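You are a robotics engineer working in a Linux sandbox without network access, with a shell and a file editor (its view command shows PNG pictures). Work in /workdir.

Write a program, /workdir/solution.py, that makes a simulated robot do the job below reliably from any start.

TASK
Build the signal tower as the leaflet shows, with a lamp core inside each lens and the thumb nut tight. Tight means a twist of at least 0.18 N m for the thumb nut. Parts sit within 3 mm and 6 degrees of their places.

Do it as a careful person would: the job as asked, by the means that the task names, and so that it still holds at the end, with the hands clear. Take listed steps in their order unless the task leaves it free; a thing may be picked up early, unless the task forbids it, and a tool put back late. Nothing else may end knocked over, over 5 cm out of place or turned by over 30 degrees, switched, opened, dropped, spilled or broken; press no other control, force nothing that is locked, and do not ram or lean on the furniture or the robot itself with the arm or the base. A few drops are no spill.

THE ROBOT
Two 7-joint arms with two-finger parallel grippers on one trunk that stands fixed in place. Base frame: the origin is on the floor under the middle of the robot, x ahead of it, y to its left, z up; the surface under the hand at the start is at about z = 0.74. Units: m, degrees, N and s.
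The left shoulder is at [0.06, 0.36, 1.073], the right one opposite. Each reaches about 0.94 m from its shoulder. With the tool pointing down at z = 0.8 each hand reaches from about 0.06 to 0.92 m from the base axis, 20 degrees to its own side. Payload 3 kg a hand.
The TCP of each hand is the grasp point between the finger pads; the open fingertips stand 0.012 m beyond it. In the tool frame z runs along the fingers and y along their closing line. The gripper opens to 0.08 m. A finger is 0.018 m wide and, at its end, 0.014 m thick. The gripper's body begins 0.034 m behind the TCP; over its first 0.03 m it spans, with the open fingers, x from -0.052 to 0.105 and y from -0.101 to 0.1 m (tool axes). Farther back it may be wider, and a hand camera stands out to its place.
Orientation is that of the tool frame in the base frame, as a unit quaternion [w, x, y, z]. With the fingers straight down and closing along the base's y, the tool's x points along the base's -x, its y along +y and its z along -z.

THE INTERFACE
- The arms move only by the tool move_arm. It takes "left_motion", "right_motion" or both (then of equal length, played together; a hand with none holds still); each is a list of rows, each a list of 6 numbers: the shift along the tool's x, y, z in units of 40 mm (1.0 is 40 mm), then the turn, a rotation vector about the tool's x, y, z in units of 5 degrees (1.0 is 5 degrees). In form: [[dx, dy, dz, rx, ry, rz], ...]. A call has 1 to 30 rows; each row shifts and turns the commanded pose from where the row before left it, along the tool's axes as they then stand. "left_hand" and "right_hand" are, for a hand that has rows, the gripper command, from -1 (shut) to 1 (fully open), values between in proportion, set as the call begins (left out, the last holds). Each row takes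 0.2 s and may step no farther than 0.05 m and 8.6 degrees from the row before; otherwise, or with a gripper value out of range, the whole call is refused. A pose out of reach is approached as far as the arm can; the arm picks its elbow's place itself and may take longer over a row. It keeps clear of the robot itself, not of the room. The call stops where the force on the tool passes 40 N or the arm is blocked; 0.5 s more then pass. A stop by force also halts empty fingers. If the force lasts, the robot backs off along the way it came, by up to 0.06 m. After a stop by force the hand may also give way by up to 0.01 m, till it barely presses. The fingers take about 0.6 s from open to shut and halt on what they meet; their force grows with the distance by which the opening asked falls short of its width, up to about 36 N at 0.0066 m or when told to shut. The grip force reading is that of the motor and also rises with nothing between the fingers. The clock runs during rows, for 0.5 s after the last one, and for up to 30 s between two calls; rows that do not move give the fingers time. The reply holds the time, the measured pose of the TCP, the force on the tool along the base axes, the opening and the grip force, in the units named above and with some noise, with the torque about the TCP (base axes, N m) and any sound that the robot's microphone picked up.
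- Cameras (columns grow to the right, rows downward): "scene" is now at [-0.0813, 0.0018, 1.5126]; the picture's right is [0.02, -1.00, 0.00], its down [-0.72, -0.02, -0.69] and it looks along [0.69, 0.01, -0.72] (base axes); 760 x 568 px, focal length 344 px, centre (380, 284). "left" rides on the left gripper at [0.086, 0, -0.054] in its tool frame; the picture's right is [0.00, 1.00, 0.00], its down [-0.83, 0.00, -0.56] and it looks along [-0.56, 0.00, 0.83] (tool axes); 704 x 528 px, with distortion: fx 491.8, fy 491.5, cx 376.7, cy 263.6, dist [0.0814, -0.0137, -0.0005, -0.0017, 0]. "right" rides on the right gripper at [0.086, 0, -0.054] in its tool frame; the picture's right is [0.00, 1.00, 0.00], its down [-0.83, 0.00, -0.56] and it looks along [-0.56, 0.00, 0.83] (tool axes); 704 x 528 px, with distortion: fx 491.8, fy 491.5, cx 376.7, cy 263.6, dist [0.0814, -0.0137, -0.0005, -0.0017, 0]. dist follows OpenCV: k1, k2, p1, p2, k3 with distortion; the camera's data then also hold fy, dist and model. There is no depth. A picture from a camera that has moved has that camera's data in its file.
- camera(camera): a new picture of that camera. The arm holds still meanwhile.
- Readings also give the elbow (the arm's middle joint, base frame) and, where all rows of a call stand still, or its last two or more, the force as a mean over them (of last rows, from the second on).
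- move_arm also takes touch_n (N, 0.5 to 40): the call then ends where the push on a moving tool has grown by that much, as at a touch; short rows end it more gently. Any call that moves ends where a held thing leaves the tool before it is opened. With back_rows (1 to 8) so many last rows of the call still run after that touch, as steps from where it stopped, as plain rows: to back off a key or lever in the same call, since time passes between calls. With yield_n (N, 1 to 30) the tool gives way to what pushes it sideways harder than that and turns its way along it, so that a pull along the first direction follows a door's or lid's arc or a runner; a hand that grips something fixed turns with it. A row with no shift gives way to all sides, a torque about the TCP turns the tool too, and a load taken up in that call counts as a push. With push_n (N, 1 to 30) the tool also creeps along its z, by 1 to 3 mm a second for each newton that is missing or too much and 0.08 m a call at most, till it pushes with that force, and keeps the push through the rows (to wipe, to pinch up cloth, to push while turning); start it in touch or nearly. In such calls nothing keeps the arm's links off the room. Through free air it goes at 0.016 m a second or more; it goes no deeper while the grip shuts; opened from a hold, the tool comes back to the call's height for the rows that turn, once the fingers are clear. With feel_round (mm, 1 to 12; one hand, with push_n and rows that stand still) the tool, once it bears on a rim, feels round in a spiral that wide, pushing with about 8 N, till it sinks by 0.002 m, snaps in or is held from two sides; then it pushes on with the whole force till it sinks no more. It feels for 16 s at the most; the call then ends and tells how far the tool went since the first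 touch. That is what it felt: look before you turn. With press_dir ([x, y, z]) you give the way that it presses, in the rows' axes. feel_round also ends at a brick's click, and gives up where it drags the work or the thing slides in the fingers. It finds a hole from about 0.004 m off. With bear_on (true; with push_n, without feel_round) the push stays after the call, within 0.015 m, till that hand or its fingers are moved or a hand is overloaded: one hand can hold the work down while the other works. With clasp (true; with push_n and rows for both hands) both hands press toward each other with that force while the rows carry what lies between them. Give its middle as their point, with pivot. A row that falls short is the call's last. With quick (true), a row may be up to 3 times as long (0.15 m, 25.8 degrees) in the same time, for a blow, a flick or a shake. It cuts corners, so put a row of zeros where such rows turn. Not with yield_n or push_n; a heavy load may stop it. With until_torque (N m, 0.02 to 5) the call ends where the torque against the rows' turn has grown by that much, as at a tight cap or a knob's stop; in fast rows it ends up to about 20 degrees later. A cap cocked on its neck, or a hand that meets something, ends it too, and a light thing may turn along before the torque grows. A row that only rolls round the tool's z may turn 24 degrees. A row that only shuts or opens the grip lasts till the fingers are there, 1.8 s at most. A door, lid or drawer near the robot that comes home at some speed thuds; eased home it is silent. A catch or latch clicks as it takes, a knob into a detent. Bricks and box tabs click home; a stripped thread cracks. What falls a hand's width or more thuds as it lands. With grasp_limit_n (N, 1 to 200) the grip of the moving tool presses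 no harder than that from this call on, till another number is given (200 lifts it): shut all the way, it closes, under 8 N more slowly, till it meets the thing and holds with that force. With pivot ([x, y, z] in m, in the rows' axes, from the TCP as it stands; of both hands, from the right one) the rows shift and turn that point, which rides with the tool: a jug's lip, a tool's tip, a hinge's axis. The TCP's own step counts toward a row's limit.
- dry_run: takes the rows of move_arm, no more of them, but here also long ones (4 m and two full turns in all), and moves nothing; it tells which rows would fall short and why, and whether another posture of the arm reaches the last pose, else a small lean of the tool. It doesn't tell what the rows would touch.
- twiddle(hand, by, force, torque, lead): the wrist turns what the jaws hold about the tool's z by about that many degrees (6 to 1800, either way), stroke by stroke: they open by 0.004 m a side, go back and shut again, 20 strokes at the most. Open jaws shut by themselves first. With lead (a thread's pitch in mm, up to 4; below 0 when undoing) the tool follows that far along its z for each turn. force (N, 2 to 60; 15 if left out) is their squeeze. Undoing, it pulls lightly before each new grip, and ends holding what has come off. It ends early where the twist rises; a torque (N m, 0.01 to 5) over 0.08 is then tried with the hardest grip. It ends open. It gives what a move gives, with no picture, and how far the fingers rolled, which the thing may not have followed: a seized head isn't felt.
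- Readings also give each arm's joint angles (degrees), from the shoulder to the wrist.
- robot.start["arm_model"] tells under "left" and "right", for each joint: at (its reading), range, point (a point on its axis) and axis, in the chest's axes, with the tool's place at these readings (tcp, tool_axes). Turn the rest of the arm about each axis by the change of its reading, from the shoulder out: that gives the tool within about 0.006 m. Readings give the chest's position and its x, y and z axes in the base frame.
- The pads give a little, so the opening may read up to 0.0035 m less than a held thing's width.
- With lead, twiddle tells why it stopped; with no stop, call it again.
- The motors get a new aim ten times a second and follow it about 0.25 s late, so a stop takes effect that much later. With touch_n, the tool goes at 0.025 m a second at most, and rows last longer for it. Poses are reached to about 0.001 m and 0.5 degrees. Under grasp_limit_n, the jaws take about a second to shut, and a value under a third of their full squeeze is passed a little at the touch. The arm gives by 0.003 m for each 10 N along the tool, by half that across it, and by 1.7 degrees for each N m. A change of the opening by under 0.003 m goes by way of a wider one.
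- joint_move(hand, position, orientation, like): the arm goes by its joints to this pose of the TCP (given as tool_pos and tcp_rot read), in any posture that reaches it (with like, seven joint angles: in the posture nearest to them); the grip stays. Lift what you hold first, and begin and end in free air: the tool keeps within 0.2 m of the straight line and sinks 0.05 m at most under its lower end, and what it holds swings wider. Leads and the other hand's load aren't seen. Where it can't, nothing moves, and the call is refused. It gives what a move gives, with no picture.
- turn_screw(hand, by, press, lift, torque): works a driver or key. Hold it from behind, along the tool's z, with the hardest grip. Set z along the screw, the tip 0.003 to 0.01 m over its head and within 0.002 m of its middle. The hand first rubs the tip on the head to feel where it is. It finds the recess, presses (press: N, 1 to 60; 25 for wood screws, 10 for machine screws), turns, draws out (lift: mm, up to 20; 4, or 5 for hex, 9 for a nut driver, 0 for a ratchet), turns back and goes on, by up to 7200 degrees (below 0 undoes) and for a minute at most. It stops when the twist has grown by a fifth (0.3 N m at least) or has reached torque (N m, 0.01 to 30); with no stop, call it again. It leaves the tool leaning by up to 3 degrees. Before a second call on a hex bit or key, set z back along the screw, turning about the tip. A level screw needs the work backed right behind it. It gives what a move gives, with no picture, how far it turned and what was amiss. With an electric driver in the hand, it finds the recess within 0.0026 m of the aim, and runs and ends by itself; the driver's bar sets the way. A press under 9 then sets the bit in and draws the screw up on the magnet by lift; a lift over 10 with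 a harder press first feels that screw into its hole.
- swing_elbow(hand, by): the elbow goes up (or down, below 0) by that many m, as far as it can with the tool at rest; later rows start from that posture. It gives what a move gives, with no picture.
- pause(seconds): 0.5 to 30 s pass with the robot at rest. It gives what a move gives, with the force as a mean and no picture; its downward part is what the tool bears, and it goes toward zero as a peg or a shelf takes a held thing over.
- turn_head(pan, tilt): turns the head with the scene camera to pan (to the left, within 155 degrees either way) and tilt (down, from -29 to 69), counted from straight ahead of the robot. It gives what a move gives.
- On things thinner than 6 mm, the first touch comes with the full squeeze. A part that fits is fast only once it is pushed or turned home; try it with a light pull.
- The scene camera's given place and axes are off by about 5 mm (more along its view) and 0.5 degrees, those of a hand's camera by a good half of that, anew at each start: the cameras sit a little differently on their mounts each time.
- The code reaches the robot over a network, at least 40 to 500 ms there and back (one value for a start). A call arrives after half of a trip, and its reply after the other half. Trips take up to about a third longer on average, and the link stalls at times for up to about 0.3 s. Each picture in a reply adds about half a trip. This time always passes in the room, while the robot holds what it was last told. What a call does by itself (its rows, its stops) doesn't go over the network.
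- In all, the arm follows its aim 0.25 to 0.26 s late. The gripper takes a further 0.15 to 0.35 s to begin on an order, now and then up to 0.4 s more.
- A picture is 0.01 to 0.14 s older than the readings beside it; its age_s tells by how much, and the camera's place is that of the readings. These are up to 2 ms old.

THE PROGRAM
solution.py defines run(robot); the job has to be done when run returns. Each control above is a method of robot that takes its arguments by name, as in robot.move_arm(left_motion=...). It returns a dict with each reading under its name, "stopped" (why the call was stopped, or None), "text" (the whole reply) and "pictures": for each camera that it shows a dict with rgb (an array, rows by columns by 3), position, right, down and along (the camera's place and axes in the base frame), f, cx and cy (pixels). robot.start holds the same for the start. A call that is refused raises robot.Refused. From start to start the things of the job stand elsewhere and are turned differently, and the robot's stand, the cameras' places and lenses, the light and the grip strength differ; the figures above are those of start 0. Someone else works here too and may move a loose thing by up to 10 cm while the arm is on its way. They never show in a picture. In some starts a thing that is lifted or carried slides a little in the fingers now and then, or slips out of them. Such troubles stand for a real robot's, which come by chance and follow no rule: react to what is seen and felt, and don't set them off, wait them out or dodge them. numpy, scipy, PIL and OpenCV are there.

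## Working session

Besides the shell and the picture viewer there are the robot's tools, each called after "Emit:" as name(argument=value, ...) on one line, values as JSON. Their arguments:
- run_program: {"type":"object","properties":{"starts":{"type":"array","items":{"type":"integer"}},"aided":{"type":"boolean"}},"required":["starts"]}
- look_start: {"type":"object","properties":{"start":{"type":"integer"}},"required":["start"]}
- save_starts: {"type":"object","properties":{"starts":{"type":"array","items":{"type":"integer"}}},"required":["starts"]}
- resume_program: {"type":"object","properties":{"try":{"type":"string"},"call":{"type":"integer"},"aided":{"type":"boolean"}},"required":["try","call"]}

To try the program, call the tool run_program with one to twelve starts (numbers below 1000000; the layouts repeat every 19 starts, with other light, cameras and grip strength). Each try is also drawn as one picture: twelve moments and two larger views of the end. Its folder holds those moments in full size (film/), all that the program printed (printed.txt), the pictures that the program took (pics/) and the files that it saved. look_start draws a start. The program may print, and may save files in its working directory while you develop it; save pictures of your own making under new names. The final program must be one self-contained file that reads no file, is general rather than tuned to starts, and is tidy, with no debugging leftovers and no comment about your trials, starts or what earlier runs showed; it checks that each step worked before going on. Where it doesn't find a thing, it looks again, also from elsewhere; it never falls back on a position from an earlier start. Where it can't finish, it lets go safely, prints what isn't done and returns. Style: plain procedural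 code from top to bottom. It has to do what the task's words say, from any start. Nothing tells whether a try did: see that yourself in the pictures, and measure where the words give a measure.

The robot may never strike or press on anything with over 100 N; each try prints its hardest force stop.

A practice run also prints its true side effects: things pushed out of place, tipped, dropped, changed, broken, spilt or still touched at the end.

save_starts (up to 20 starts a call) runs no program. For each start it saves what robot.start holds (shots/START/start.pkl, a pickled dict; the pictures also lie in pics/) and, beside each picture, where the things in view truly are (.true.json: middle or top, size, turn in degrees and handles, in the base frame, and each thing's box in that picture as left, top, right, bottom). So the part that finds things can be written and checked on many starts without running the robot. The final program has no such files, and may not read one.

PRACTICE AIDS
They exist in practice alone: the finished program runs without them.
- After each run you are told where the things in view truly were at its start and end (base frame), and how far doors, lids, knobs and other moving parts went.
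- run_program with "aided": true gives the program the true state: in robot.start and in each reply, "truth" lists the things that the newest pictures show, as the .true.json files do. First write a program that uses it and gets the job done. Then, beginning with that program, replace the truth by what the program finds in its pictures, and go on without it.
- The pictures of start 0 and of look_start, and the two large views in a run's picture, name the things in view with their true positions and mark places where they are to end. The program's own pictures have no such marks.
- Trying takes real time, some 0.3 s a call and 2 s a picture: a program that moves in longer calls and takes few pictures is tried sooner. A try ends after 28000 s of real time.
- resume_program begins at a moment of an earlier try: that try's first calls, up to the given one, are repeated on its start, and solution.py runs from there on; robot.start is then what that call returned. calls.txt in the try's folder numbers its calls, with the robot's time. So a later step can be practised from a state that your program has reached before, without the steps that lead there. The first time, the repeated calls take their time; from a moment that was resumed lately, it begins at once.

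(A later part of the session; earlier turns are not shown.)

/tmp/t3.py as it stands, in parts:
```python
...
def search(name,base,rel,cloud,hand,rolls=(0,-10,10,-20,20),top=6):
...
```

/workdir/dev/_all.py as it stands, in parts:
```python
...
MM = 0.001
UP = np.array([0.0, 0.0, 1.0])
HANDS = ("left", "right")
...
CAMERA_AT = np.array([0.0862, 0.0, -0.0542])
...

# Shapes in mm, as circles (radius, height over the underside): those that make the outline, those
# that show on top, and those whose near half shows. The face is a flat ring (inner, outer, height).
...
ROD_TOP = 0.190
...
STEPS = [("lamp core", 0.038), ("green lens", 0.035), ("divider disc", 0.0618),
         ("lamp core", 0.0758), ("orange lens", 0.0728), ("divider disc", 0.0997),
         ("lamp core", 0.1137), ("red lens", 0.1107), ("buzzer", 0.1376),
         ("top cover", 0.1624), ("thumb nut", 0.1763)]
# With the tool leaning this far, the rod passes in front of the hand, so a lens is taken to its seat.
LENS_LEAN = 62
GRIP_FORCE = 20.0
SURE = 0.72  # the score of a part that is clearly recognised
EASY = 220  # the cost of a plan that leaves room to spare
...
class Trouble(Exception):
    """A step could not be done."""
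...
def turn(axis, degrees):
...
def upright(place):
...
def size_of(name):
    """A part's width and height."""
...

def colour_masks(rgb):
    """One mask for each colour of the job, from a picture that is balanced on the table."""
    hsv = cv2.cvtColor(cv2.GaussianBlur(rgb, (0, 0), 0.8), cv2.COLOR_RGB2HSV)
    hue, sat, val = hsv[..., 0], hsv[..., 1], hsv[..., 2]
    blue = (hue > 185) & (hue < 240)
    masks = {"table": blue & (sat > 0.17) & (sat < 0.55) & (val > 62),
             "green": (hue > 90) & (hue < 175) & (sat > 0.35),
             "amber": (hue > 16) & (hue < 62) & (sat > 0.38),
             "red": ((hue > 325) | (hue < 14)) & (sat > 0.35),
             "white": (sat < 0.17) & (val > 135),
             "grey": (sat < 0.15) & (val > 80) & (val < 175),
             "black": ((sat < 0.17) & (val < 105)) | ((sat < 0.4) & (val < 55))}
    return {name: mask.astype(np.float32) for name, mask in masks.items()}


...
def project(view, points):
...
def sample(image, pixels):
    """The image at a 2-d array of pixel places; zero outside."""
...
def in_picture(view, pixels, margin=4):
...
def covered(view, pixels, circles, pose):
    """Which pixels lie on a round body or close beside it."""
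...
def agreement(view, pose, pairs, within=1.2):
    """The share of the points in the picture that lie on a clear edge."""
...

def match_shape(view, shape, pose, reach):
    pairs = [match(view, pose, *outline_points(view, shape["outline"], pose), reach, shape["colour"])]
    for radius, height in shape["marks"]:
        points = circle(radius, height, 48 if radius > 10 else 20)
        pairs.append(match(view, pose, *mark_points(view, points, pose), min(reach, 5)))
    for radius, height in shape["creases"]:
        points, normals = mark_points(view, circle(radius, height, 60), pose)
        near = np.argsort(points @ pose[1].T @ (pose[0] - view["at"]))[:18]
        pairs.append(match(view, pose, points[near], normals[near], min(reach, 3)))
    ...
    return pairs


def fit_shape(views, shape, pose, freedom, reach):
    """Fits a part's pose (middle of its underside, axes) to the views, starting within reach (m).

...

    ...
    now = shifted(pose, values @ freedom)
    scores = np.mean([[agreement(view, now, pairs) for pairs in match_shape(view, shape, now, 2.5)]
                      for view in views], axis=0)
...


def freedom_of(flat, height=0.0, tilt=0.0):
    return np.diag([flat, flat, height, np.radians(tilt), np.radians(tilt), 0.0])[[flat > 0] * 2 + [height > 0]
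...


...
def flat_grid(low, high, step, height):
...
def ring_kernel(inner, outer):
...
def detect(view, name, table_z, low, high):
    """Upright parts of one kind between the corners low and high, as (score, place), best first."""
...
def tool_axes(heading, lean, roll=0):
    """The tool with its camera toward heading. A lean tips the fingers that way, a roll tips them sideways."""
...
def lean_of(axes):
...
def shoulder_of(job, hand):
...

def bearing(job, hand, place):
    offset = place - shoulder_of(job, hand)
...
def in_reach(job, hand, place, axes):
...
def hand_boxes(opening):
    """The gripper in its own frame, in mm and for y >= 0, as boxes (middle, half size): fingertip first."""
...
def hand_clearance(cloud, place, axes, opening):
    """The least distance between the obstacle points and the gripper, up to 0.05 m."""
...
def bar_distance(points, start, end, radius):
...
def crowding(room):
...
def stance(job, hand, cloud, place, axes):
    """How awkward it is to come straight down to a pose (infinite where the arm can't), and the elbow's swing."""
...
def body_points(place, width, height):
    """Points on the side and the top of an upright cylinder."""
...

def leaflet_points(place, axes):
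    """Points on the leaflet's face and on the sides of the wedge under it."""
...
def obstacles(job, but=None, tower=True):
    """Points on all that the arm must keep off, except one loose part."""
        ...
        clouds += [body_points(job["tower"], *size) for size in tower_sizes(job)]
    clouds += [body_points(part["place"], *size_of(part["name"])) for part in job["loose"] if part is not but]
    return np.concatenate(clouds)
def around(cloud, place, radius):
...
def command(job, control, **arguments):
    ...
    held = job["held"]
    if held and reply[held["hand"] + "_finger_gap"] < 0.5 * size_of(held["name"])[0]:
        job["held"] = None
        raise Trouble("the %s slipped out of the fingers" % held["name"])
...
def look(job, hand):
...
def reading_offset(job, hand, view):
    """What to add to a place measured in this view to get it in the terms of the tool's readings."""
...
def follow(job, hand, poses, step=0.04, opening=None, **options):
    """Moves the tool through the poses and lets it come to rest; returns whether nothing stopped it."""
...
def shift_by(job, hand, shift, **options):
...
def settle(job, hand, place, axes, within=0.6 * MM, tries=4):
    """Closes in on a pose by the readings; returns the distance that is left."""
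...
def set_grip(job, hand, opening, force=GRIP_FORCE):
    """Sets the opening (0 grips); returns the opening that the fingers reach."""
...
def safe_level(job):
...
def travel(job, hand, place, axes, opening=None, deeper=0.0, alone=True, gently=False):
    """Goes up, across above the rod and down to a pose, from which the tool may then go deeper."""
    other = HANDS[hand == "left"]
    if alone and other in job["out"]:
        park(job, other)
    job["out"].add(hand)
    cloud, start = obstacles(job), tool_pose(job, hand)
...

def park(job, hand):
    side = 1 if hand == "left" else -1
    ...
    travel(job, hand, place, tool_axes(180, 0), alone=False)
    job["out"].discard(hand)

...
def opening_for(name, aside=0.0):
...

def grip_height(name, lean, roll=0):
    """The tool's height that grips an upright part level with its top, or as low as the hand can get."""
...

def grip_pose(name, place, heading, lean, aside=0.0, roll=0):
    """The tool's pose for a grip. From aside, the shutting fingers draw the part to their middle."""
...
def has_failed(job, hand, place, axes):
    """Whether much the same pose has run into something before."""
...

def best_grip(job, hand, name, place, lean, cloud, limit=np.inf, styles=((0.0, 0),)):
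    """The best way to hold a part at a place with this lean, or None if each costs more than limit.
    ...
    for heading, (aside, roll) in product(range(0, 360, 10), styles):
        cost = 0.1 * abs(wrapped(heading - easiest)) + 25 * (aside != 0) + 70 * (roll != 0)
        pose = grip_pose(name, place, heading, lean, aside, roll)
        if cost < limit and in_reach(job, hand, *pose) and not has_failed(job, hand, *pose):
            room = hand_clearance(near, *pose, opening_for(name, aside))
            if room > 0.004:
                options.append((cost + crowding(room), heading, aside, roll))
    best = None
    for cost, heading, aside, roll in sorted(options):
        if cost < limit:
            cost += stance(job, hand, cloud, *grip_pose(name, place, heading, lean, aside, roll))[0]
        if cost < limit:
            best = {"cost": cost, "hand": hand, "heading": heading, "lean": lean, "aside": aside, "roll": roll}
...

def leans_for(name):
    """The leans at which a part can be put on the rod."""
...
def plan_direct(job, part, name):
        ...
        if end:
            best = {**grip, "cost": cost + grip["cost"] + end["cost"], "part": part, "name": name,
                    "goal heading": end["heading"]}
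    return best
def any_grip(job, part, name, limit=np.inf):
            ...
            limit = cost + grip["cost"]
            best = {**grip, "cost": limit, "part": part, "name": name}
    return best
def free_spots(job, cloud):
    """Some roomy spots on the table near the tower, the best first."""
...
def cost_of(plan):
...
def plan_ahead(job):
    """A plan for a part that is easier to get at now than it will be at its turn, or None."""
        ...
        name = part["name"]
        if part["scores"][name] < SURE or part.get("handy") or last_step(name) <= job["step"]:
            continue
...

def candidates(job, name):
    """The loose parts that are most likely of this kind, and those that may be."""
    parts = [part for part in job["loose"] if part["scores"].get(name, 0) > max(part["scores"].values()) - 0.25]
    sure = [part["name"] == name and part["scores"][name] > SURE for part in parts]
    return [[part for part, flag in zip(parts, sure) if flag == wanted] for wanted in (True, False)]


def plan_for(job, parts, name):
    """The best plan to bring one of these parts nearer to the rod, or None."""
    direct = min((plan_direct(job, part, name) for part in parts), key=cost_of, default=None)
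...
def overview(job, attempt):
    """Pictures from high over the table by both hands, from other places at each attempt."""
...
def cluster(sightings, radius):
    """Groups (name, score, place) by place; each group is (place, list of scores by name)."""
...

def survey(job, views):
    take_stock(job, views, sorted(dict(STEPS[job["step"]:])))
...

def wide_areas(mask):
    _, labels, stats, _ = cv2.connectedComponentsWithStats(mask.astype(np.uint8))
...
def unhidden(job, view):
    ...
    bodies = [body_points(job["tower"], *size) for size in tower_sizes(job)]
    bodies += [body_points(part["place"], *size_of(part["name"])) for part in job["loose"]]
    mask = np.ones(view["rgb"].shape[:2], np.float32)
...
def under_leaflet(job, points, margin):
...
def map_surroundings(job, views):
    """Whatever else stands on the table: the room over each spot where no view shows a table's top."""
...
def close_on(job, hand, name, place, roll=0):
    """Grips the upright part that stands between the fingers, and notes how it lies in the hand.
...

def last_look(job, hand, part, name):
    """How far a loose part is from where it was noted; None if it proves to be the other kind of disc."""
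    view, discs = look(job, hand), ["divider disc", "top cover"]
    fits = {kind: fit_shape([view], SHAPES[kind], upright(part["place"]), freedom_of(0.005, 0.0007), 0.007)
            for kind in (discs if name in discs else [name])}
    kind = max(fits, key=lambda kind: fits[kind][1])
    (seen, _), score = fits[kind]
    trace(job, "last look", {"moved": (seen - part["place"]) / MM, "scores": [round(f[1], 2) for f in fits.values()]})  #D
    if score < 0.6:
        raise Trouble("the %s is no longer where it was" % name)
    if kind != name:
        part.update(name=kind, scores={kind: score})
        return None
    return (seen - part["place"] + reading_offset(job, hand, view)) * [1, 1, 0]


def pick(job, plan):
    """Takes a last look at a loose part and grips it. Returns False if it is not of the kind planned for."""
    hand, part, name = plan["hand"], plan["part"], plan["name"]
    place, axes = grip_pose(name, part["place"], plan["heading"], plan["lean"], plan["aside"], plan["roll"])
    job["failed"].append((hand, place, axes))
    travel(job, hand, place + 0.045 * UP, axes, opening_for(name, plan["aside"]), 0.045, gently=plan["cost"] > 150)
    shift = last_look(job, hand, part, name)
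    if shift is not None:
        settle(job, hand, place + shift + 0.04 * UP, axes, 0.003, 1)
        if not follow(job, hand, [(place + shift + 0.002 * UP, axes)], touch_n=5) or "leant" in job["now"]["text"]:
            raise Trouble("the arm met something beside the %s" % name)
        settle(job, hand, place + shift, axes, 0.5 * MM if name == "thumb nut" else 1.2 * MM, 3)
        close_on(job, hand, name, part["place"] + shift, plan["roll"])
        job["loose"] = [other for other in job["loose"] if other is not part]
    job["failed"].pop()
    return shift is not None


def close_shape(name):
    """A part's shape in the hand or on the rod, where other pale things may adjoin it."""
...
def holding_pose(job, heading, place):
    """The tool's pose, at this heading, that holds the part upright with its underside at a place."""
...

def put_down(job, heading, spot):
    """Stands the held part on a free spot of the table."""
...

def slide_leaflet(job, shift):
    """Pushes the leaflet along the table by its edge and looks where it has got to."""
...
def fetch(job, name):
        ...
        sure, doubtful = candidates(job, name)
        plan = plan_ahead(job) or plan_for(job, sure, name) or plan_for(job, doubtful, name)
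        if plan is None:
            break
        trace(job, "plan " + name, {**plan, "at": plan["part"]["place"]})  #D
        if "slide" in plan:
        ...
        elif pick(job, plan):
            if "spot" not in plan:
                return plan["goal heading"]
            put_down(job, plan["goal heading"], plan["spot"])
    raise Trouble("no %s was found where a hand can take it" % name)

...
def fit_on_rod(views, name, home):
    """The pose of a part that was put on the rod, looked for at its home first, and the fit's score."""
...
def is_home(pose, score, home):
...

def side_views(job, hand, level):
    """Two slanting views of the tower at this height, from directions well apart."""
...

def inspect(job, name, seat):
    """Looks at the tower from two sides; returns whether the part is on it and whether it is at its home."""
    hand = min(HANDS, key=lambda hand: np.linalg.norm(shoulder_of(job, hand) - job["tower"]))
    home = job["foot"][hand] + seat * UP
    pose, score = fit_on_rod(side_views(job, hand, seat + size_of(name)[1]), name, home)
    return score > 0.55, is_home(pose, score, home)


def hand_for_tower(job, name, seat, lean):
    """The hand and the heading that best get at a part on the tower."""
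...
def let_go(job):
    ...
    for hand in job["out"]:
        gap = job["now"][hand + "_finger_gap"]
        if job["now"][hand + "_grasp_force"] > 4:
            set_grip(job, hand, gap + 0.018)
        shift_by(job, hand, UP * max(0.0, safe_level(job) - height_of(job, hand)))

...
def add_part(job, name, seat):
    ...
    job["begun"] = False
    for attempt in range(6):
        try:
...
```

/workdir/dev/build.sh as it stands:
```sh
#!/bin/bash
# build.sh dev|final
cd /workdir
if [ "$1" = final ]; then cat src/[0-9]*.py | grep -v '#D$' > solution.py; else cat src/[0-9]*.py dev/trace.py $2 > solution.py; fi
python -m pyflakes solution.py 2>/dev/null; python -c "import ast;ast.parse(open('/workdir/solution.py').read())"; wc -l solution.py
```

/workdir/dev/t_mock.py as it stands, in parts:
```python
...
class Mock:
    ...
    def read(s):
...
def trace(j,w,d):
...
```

View /tmp/a.png

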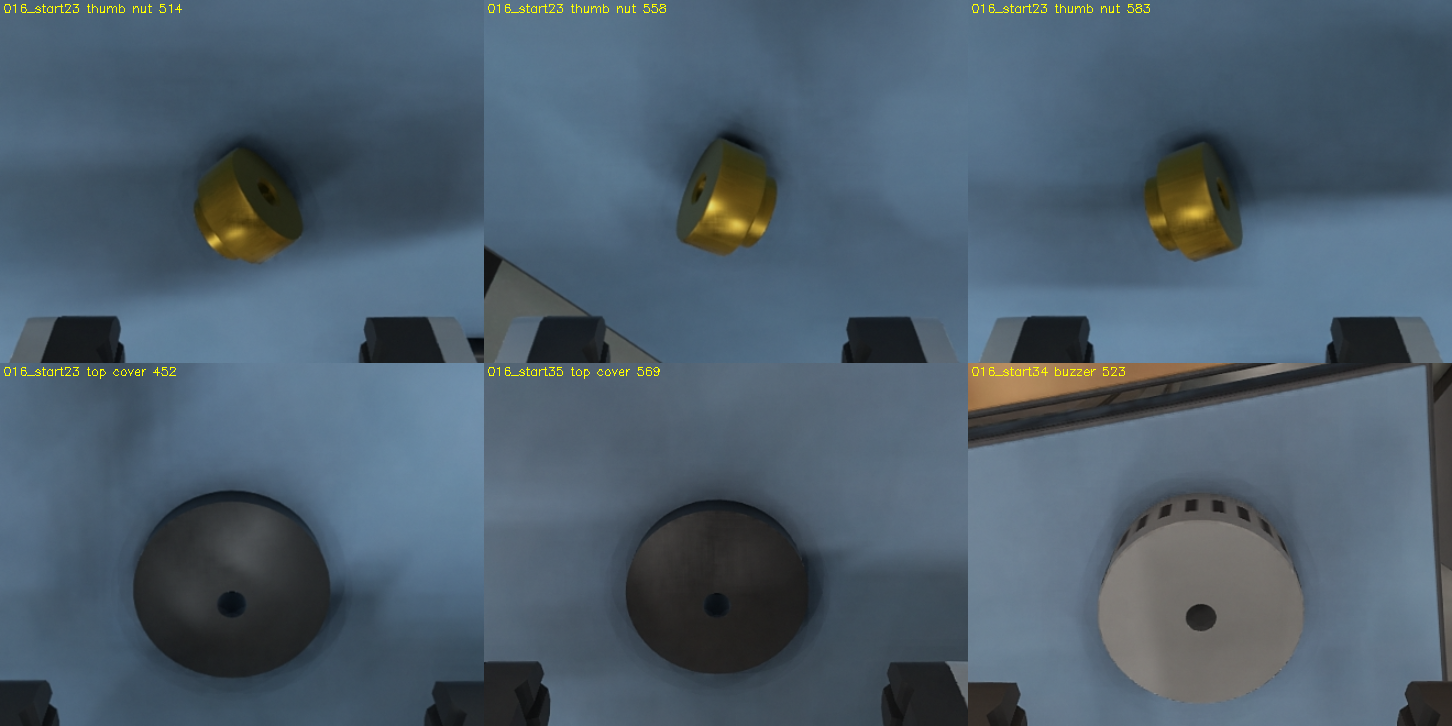

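```bash
cd /workdir; cp -r src /tmp/src_016; python3 - <<'E'
def sub(path,a,b,count=1):
    s=open(path).read(); assert a in s,(path,a); open(path,'w').write(s.replace(a,b,count))
def between(path,a,b,new):
    s=open(path).read(); i=s.index(a); j=s.index(b,i) if b else len(s); open(path,'w').write(s[:i]+new+s[j:])
H,V,A,P,S,W,R=['src/%s.py'%n for n in '10_head 20_vision 30_arm 35_plan 40_survey 50_work 90_run'.split()]
between(H,'# Shapes in mm','ROD = ','''# Shapes in mm, as circles (radius, height over the underside): those that make the outline, those that show
# on top, those whose near half shows, and those that show from under. The face is a flat ring (inner, outer, height).
LENS = {"outline": [(24.9, 0), (24.9, 30)], "marks": [(22.2, 30)], "creases": [], "under": [(22.2, 0)],
        "face": (22, 25, 30)}
SHAPES = {
    "lamp core": {"colour": "white", "outline": [(11, 0), (11, 22.7)], "marks": [(3.55, 22.2)],
                  "creases": [(11, 22.5)], "under": [(3.55, 0.5)], "face": (5, 10, 23)},
    "green lens": {"colour": "green", **LENS},
    "orange lens": {"colour": "amber", **LENS},
    "red lens": {"colour": "red", **LENS},
    "divider disc": {"colour": "black", "outline": [(25.5, 3.3), (25.5, 10.8), (19.8, 14)], "marks": [(4.6, 14)],
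                     "creases": [(21.3, 11.3)], "under": [(4.6, 0)], "face": (6, 24, 12)},
    "buzzer": {"colour": "grey", "outline": [(25, 3), (25, 24.1), (24.5, 24.6)], "marks": [(3.6, 24.6)],
               "creases": [(25, 24.1)], "under": [(3.6, 0)], "face": (6, 24, 25)},
    "top cover": {"colour": "black", "outline": [(25, 0), (25, 9), (11, 14)], "marks": [(3.6, 14)],
                  "creases": [(25, 9)], "under": [(3.6, 0)], "face": (6, 24, 10)},
    "thumb nut": {"colour": "amber", "outline": [(9, 0), (12.6, 4.7), (12.6, 15.8)], "marks": [(4.1, 15.8)],
                  "creases": [(12.6, 15.7)], "under": [(9, 0)], "face": (5, 12, 16)},
    "base": {"colour": "black", "outline": [(44.85, 0), (44.85, 5), (43.9, 6), (25, 35.5)], "marks": [],
             "creases": [], "under": [], "face": (8, 43, 7)},
}
ONE_WAY_UP = ("buzzer", "top cover", "thumb nut")
DISCS = ("divider disc", "top cover")
''')
sub(H,'LENS_LEAN = 62\n','LENS_LEAN = 62\nRIGHTING_LEAN = -28  # a fallen part is gripped at this lean and set down at a much higher one\n')
# vision
sub(V,'''def colour_masks''','''def new_part(name, place, score=1.0, tilt=0, heading=0.0):
    """A loose part over a place on the table. A tilt of 90 lays it down with its top toward heading."""
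    return {"name": name, "place": place, "scores": {name: score}, "tilt": tilt, "heading": heading, "known": True}


def resting_pose(part):
    """The middle of a loose part's underside, and its axes."""
    (width, height), axes = size_of(part["name"]), turn("z", part["heading"]) @ turn("y", part["tilt"])
    return part["place"] + UP * (width if part["tilt"] == 90 else height) / 2 - axes[:, 2] * height / 2, axes


def colour_masks''')
sub(V,'''def match_shape(view, shape, pose, reach):
''','''def match_shape(view, shape, pose, reach):
    if (view["at"] - pose[0]) @ pose[1][:, 2] < 0:
        shape = {**shape, "marks": shape["under"], "creases": []}
''')
between(V,'    scores = np.mean([[agreement','def freedom_of','''    scores = [[agreement(view, now, pairs) for pairs in match_shape(view, shape, now, 2.5)] for view in views]
    return now, float(np.mean([np.average(shares, weights=[0.65, 0.25, 0.1][:len(shares)]) for shares in scores]))


''')
open(V,'a').write('''

def patches(views, name, table_z, low, high):
    """The middles of lone patches of a part's colour and roughly its size, however it lies."""
    (width, height), step = size_of(name), 0.002
    grid = flat_grid(low, high, step, table_z + min(width, height) / 2)
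    pixels = [project(view, grid) for view in views]
    shown = np.maximum(1, np.sum([in_picture(view, at) for view, at in zip(views, pixels)], axis=0))
    own, table = (sum(sample(view["masks"][colour], at) for view, at in zip(views, pixels)) / shown
                  for colour in (SHAPES[name]["colour"], "table"))
    table = cv2.filter2D(table, -1, ring_kernel(width / step, 1.3 * width / step))
    mask = cv2.morphologyEx((own > 0.45).astype(np.uint8), cv2.MORPH_CLOSE, np.ones((3, 3)))
    _, _, stats, middles = cv2.connectedComponentsWithStats(mask)
    return [np.append(grid[row, column, :2], table_z)
            for area, (column, row) in zip(stats[1:, cv2.CC_STAT_AREA] * step ** 2, middles[1:].round().astype(int))
            if 0.3 * width * height < area < 2.5 * width ** 2 and table[row, column] > 0.4]


def fit_resting(views, name, place):
    """The part of this kind near a place, upright, on its head or on its side, whichever fits the views best."""
    ways = [(0, 0)] + [(180, 0)] * (name in ONE_WAY_UP)
    ways += [(90, heading) for heading in range(0, 360 if name in ONE_WAY_UP else 180, 30) if name not in DISCS]
    freedom, found = np.diag([0.01, 0.01, 0.0005, 0, 0, 0.3])[[0, 1, 2, 5]], []
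    for tilt, heading in ways:
        start = resting_pose(new_part(name, place, 0, tilt, heading))
        (at, axes), score = fit_shape(views, SHAPES[name], start, freedom[:3 + (tilt == 90)], 0.008)
        middle = np.append((at + axes[:, 2] * size_of(name)[1] / 2)[:2], place[2])
        found.append(new_part(name, middle, score, tilt, np.degrees(np.arctan2(axes[1, 2], axes[0, 2]))))
    trace(None, "resting " + name, {"fits": sorted([(round(p["scores"][name], 2), p["tilt"], int(p["heading"])) for p in found])[::-1][:5]})  #D
    return max(found, key=lambda part: part["scores"][name])
''')
# arm
sub(A,'''def leaflet_points''','''def part_points(part):
    width, height = size_of(part["name"])
    return body_points(part["place"], *((np.hypot(width, height), width) if part["tilt"] == 90 else (width, height)))


def leaflet_points''')
sub(A,'''body_points(part["place"], *size_of(part["name"])) for part in job["loose"] if''','''part_points(part) for part in job["loose"] if''')
sub(A,'''    if held and reply[held["hand"] + "_finger_gap"] < 0.5 * size_of(held["name"])[0]:
''','''    if held and ("left the tool" in (reply["stopped"] or "")
                 or reply[held["hand"] + "_finger_gap"] < 0.5 * size_of(held["name"])[0]):
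''')
sub(A,'''    other = HANDS[hand == "left"]
    if alone and other in job["out"]:
        park(job, other)
''','''    if alone and other_hand(hand) in job["out"]:
        park(job, other_hand(hand))
''')
between(A,'def park(','    job["out"].discard','''def parking_place(job, hand):
    return np.array([0.45, (0.46 if hand == "left" else -0.46) + 0.5 * job["tower"][1], job["table"] + 0.34])


def park(job, hand):
    travel(job, hand, parking_place(job, hand), tool_axes(180, 0), alone=False)
''')
sub(A,'''def bearing(''','''def other_hand(hand):
    return HANDS[hand == "left"]


def nearer_hand(job, place):
    return min(HANDS, key=lambda hand: np.linalg.norm(shoulder_of(job, hand) - place))


def bearing(''')
# plan
between(P,'def grip_height','def grip_pose','''def lowest_grip(name, lean, roll=0):
    """How low over the table the tool can get."""
    up, boxes = tool_axes(0, lean, abs(roll))[2], hand_boxes(opening_for(name))
    depths = boxes[:, 3:] @ np.abs(up) - boxes[:, :3] @ up
    return max(depths[0] + 2.5, depths[1:].max() + 4) * MM


def grip_height(name, lean, roll=0):
    """The tool's height that grips an upright part level with its top, or as low as the hand can get."""
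    return max(min(size_of(name)[1], 0.024), lowest_grip(name, lean, roll))


''')
sub(P,'''def best_grip(''','''def crossing_cost(job, hand, place):
    """What it counts against a hand that a place lies near the other hand."""
    return 1000 * max(0.0, 0.3 - np.linalg.norm((parking_place(job, other_hand(hand)) - place)[:2]))


def best_grip(''')
sub(P,'''+ 25 * (aside != 0) + 70 * (roll != 0)
''','''+ 25 * (aside != 0) + 70 * (roll != 0) + crossing_cost(job, hand, place)
''')
between(P,'''        if cost < limit:
            cost += stance''','def leans_for','''        pose = grip_pose(name, place, heading, lean, aside, roll)
        if cost < limit:
            cost += stance(job, hand, cloud, *pose)[0]
        if cost < limit:
            best, limit = {"cost": cost, "hand": hand, "name": name, "pose": pose, "heading": heading, "lean": lean,
                           "aside": aside, "roll": roll}, cost
    return best


''')
sub(P,''', "part": part, "name": name,
                    "goal heading"''',''', "part": part, "goal heading"''')
sub(P,'''"part": part, "name": name}''','''"part": part}''')
sub(P,'''if part["scores"][name] < SURE or part.get("handy") or''','''if part["scores"][name] < SURE or part["tilt"] or part.get("handy") or''')
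between(P,'def candidates','def plan_for','''def candidates(job, name):
    """The upright loose parts that are most likely of this kind, and those that may be."""
    parts = [part for part in job["loose"]
             if part["scores"].get(name, 0) > max(part["scores"].values()) - 0.25 and not part["tilt"]]
    sure = [part["name"] == name and part["known"] for part in parts]
    return [[part for part, flag in zip(parts, sure) if flag == wanted] for wanted in (True, False)]


''')
sub(P,'''if part["scores"][name] < SURE or part["tilt"]''','''if not part["known"] or part["tilt"]''')
open(P,'a').write('''

def pose_cost(job, hand, cloud, pose, opening):
    room = hand_clearance(around(cloud, pose[0], 0.22), *pose, opening) if in_reach(job, hand, *pose) else 0.0
    if room < 0.004 or has_failed(job, hand, *pose):
        return np.inf
    return crowding(room) + stance(job, hand, cloud, *pose)[0] + crossing_cost(job, hand, pose[0])


def fallen_grip(job, part, righting):
    """The best grip on a fallen part, or None. For righting it, the camera has to be toward its top."""
    name, cloud, best = part["name"], obstacles(job, but=part), None
    turns = range(0, 360, 20) if part["tilt"] == 180 else (0,) if righting and name in ONE_WAY_UP else (0, 180)
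    for hand, angle, lean in product(HANDS, turns, (RIGHTING_LEAN,) if righting else (0, 15, -15, 30, 45)):
        heading = part["heading"] + angle
        place, axes = grip_pose(name, part["place"], heading, lean)
        if part["tilt"] == 90:
            place = part["place"] + turn("z", heading) @ [0.008 * righting, 0, size_of(name)[0] / 2 + 0.0065]
        cost = pose_cost(job, hand, cloud, (place, axes), opening_for(name))
        if cost < cost_of(best):
            best = {"cost": cost, "hand": hand, "name": name, "pose": (place, axes), "heading": heading, "lean": lean,
                    "aside": 0.0, "roll": 0, "part": part, "angle": angle}
    return best


def plan_righting(job):
    """A plan to turn a fallen part toward upright, or else to move it to where that can be done, or None."""
    for part, righting in product([part for part in job["loose"] if part["tilt"]], (True, False)):
        name, grip, cloud = part["name"], fallen_grip(job, part, righting), obstacles(job, but=part)
        for spot, heading in product(free_spots(job, cloud) if grip else [], range(0, 360, 30)):
            lean, moved = grip["lean"], {**part, "place": spot, "heading": heading - grip["angle"]}
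            if righting:
                lean = 78 if name in DISCS else 50
                moved.update(tilt=0 if name in DISCS else part["tilt"] - 90, heading=heading)
            release = spot + UP * lowest_grip(name, lean), tool_axes(heading, lean)
            after = {**job, "loose": [moved if other is part else other for other in job["loose"]]}
            if pose_cost(job, grip["hand"], cloud, release, 0.08) < 80 and (
                    not moved["tilt"] or cost_of(fallen_grip(after, moved, True)) < 120):
                return {**grip, "release": release}
    return None
''')
# survey
between(S,'def survey(','def wide_areas','''def side_views(job, hand, target, levels):
    """Two slanting views of a point from directions well apart, from the first of the levels that allows them."""
    cloud, tower, poses = obstacles(job), job["tower"] + np.outer(np.linspace(0, job["stack"], 9), UP), []
    for level in levels:
        options = []
        for heading in range(0, 360, 20):
            camera = target + (level + 0.05 - target[2]) * (0.8 * turn("z", heading)[:, 0] + UP)
            pose = camera - tool_axes(heading, 0) @ CAMERA_AT, tool_axes(heading, 0)
            if hand_clearance(cloud, *pose, 0.08) > 0.02:
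                hidden = bar_distance(tower, camera, target, 0.04).min() < 0
                options.append((stance(job, hand, cloud, *pose)[0] + 150 * hidden, heading, pose))
        options = sorted((option for option in options if option[0] < np.inf), key=lambda option: option[:2])
        apart = [option for option in options if np.cos(np.radians(option[1] - options[0][1])) < 0.3]
        poses = [pose for _, _, pose in options[:1] + (apart or options[1:])[:1]] or poses
        if apart:
            break
    if not poses:
        raise Trouble("the %s hand can't get a close look" % hand)
    views = []
    for pose in poses:
        travel(job, hand, *pose, opening=0.08)
        views.append(look(job, hand))
    return views


def examine(job, place, names):
    """Has a close look at what lies near a place; notes it and returns True if it is a part of these kinds."""
    levels = job["table"] + np.array([0.09, 0.16, ROD_TOP + 0.05])
    views, found = side_views(job, nearer_hand(job, place), place + 0.012 * UP, levels), []
    others = [part for part in job["loose"] if part["known"]]
    for name in names:
        middles = patches(views, name, job["table"], place[:2] - 0.11, place[:2] + 0.11)
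        middles = [middle for middle in middles if not parts_at(others, middle)]
        starts = [place] + sorted(middles, key=lambda middle: np.linalg.norm(middle - place))[:1]
        found += [fit_resting(views, name, start) for start in starts]
    part = max(found, key=lambda part: part["scores"][part["name"]])
    trace(job, "examined", part)  #D
    if part["scores"][part["name"]] < 0.55 or parts_at(others, part["place"]):
        return False
    job["loose"] = [other for other in job["loose"] if not parts_at([other], part["place"])] + [part]
    return True


def parts_at(parts, place):
    return [part for part in parts if np.linalg.norm(part["place"] - place) < size_of(part["name"])[0] / 2 + 0.005]


def find_missing(job, views):
    """Where fewer parts are known than are still needed, examines whatever may be one of them."""
    needed, low, high = [name for name, _ in STEPS[job["step"]:]], *work_area(job)
    for colour in sorted({SHAPES[name]["colour"] for name in needed}):
        kinds = [name for name in needed if SHAPES[name]["colour"] == colour]
        places = [place for name in set(kinds) - set(DISCS) for place in patches(views, name, job["table"], low, high)
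                  if np.linalg.norm(place - job["tower"]) > 0.04 and not under_leaflet(job, place, 0.0)]
        places.sort(key=lambda place: np.linalg.norm(place - job["tower"]))
        places, seen = [part["place"] for part in job["loose"] if part["name"] in kinds] + places, []
        for place in places:
            known = [part for part in job["loose"] if part["known"]]
            fresh = not parts_at(known, place) and all(np.linalg.norm(place - other) > 0.025 for other in seen)
            if fresh and len(seen) < 3 and sum(part["name"] in kinds for part in known) < len(kinds):
                seen.append(place)
                examine(job, place, sorted(set(kinds)))


def survey(job, views):
    take_stock(job, views, sorted(dict(STEPS[job["step"]:])))
    map_surroundings(job, views)
    listed = job["loose"]
    find_missing(job, views)
    if job["loose"] is not listed:
        map_surroundings(job, views)


def look_around(job, attempt=0):
    survey(job, [view for _, view in overview(job, attempt)])


def work_area(job):
    return job["tower"][:2] - [0.3, 0.6], job["tower"][:2] + [0.33, 0.6]


def take_stock(job, views, names):
    """Lists the upright loose parts of these kinds.

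    At first all that are clearly recognised count as known, later only those that have stayed in their places."""
    tower = [(44, 0), (26, job["stack"] / MM)], upright(job["tower"])
    sightings = [(name, score, place) for view in views for name in names
                 for score, place in detect(view, name, job["table"], *work_area(job))
                 if not covered(view, project(view, place + UP * size_of(name)[1]), *tower)]
    first, before, job["loose"] = not len(job["surroundings"]), job["loose"], []
    for place, seen in cluster(sightings, 0.015):
        scores = {name: max(values) - 0.08 * (name == "top cover") for name, values in seen.items()}
        name, place = max(scores, key=scores.get), np.append(place[:2], job["table"])
        same = [part for part in before if part["known"] and np.linalg.norm(part["place"] - place) < 0.008]
        if same:
            job["loose"].append({**same[0], "handy": False})
        elif scores[name] > 0.62 or (scores[name] > 0.5 and len(seen[name]) > 1 and name.endswith("lens")):
            job["loose"].append({**new_part(name, place), "scores": scores, "known": first and scores[name] > SURE})
            trace(job, "stock", {"name": name, "place": place, "seen": {k: np.round(v, 2).tolist() for k, v in seen.items()}})  #D


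''')
sub(S,'''[body_points(part["place"], *size_of(part["name"])) for part in job["loose"]]''','''[part_points(part) for part in job["loose"]]''')
# work
between(W,'def last_look','def close_shape','''def last_look(job, hand, part, name):
    """How far a loose part is from where it was noted; None if it proves to be the other kind of disc."""
    view, start = look(job, hand), resting_pose(part)
    fits = {kind: fit_shape([view], SHAPES[kind], start, freedom_of(0.005, 0.0007), 0.007)
            for kind in (DISCS if name in DISCS and not part["tilt"] else [name])}
    kind = max(fits, key=lambda kind: fits[kind][1])
    (seen, _), score = fits[kind]
    trace(job, "last look", {"moved": (seen - start[0]) / MM, "scores": [round(f[1], 2) for f in fits.values()]})  #D
    if score < (0.45 if part["tilt"] else 0.6):
        raise Trouble("the %s is no longer where it was" % name)
    if kind != name:
        part.update(new_part(kind, part["place"], score))
        return None
    return (seen - start[0] + reading_offset(job, hand, view)) * [1, 1, 0]


def pick(job, plan):
    """Takes a last look at a loose part and grips it. Returns False if it is not of the kind planned for."""
    hand, part, name, (place, axes) = plan["hand"], plan["part"], plan["name"], plan["pose"]
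    part["known"] = False
    job["failed"].append((hand, place, axes))
    travel(job, hand, place + 0.045 * UP, axes, opening_for(name, plan["aside"]), 0.045, gently=plan["cost"] > 150)
    shift = last_look(job, hand, part, name)
    if shift is not None:
        settle(job, hand, place + shift + 0.04 * UP, axes, 0.003, 1)
        if not follow(job, hand, [(place + shift + 0.002 * UP, axes)], touch_n=5) or "leant" in job["now"]["text"]:
            raise Trouble("the arm met something beside the %s" % name)
        settle(job, hand, place + shift, axes, 0.5 * MM if name == "thumb nut" else 1.2 * MM, 3)
        close_on(job, hand, name, part["place"] + shift, plan["roll"])
        job["loose"] = [other for other in job["loose"] if other is not part]
    job["failed"].pop()
    return shift is not None


''')
between(W,'def put_down','def slide_leaflet','''def set_down(job, place, axes, above):
    """Lowers the held part from a height above a pose until it touches, and leaves it."""
    name, hand = job["held"]["name"], job["held"]["hand"]
    travel(job, hand, place + above * UP, axes, deeper=above)
    follow(job, hand, [(place, axes)], touch_n=3)
    set_grip(job, hand, opening_for(name))
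    shift_by(job, hand, 0.045 * UP)


def put_down(job, heading, spot):
    """Stands the held part on a free spot of the table."""
    name = job["held"]["name"]
    set_down(job, *holding_pose(job, heading, spot - 0.003 * UP), 0.033)
    job["loose"].append(new_part(name, spot))


def turn_over(job, plan):
    """Sets a fallen part down in its new attitude and looks how it has come to rest."""
    set_down(job, *plan["release"], 0.045)
    if not examine(job, np.append(plan["release"][0][:2], job["table"]), [plan["name"]]):
        raise Trouble("the %s has rolled away" % plan["name"])


''')
sub(W,'''        plan = plan_ahead(job) or plan_for(job, sure''','''        plan = plan_righting(job) or plan_ahead(job) or plan_for(job, sure''')
sub(W,'''        trace(job, "plan " + name, {**plan, "at": plan["part"]["place"]})  #D''','''        trace(job, "plan " + name, {**plan, "at": plan["part"]["place"], "pose": 0, "release": "release" in plan and lean_of(plan["release"][1])})  #D''')
sub(W,'''            if "spot" not in plan:
                return plan["goal heading"]
            put_down(job, plan["goal heading"], plan["spot"])
''','''            if "release" in plan:
                turn_over(job, plan)
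            elif "spot" in plan:
                put_down(job, plan["goal heading"], plan["spot"])
            else:
                return plan["goal heading"]
''')
between(W,'def side_views','def hand_for_tower','''def inspect(job, name, seat):
    """Looks at the tower from two sides; returns whether the part is on it and whether it is at its home."""
    hand = nearer_hand(job, job["tower"])
    home = job["foot"][hand] + seat * UP
    pose, score = fit_on_rod(side_views(job, hand, home + size_of(name)[1] * UP, [safe_level(job)]), name, home)
    return score > 0.55, is_home(pose, score, home)


''')
sub(R,'''        gap = job["now"][hand + "_finger_gap"]
        if job["now"][hand + "_grasp_force"] > 4:
            set_grip(job, hand, gap + 0.018)
''','''        set_grip(job, hand, max(0.02, job["now"][hand + "_finger_gap"]) + 0.018 * (job["now"][hand + "_grasp_force"] > 4))
''')
sub(R,'for attempt in range(6)','for attempt in range(8)')
E
dev/build.sh dev; grep -n "STOCK" runs/016_*/printed.txt | python3 -c "
import sys,re,ast,collections
d=collections.defaultdict(list)
for l in sys.stdin:
    t=float(l.split(':',2)[2].split()[0]); 
    if t>120: continue
    n=re.search('name=(.*?) place',l).group(1); s=ast.literal_eval(l.split('seen=')[1]); d[l.split('/')[1]].append((round(max(s[n])-0.08*(n=='top cover'),2),n))
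for k,v in d.items(): print(k,len(v),sorted(v)[:3], collections.Counter(n for _,n in v)['top cover'])
"
```

```text
1716 solution.py
016_start14 11 [(0.88, 'buzzer'), (0.91, 'lamp core'), (0.92, 'red lens')] 1
016_start22 11 [(0.89, 'green lens'), (0.92, 'top cover'), (0.93, 'thumb nut')] 1
016_start23 11 [(0.91, 'green lens'), (0.91, 'lamp core'), (0.91, 'top cover')] 1
016_start24 22 [(0.89, 'green lens'), (0.91, 'buzzer'), (0.91, 'orange lens')] 2
016_start25 11 [(0.88, 'red lens'), (0.9, 'buzzer'), (0.92, 'orange lens')] 1
016_start28 11 [(0.87, 'lamp core'), (0.87, 'thumb nut'), (0.89, 'top cover')] 1
016_start29 11 [(0.88, 'lamp core'), (0.92, 'lamp core'), (0.92, 'red lens')] 1
016_start30 11 [(0.91, 'green lens'), (0.91, 'orange lens'), (0.91, 'top cover')] 1
016_start31 11 [(0.91, 'green lens'), (0.92, 'top cover'), (0.93, 'lamp core')] 1
016_start34 11 [(0.83, 'lamp core'), (0.9, 'top cover'), (0.91, 'lamp core')] 1
016_start35 11 [(0.91, 'green lens'), (0.92, 'lamp core'), (0.92, 'red lens')] 1
016_start36 11 [(0.91, 'green lens'), (0.91, 'lamp core'), (0.91, 'top cover')] 1
```

```bash
cd /workdir && ls && ls dev src runs | head -120 && wc -l src/*.py
```

```text
dev
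pics
runs
shots
solution.py
src
start0
dev:
_all.py
base.py
build.sh
cal6.npy
cal6_left.npy
cal6_right.npy
cam.py
fit0.py
kin.py
layouts.pkl
lib.py
mos.py
mount0L.npy
nutlog.sh
r_collect.py
resume.py
t_cal.py
t_cal2.py
t_cal3.py
t_detect.py
t_dim.py
t_mock.py
t_plan.py
t_survey.py
trace.py
truegeo.py

runs:
002_start0
003_start0
004_start0
006_start0
007_start0
008_start0
009_start1
009_start2
009_start3
009_start5
010_start5
011_start10
011_start11
011_start12
011_start13
011_start14
011_start15
011_start18
011_start4
011_start6
011_start7
011_start8
011_start9
012_start14
013_start14
014_start14
015_start5
016_start14
016_start22
016_start23
016_start24
016_start25
016_start28
016_start29
016_start30
016_start31
016_start34
016_start35
016_start36

src:
10_head.py
20_vision.py
30_arm.py
35_plan.py
40_survey.py
50_work.py
90_run.py
   72 src/10_head.py
  304 src/20_vision.py
  330 src/30_arm.py
  248 src/35_plan.py
  271 src/40_survey.py
  347 src/50_work.py
  118 src/90_run.py
 1690 total
```

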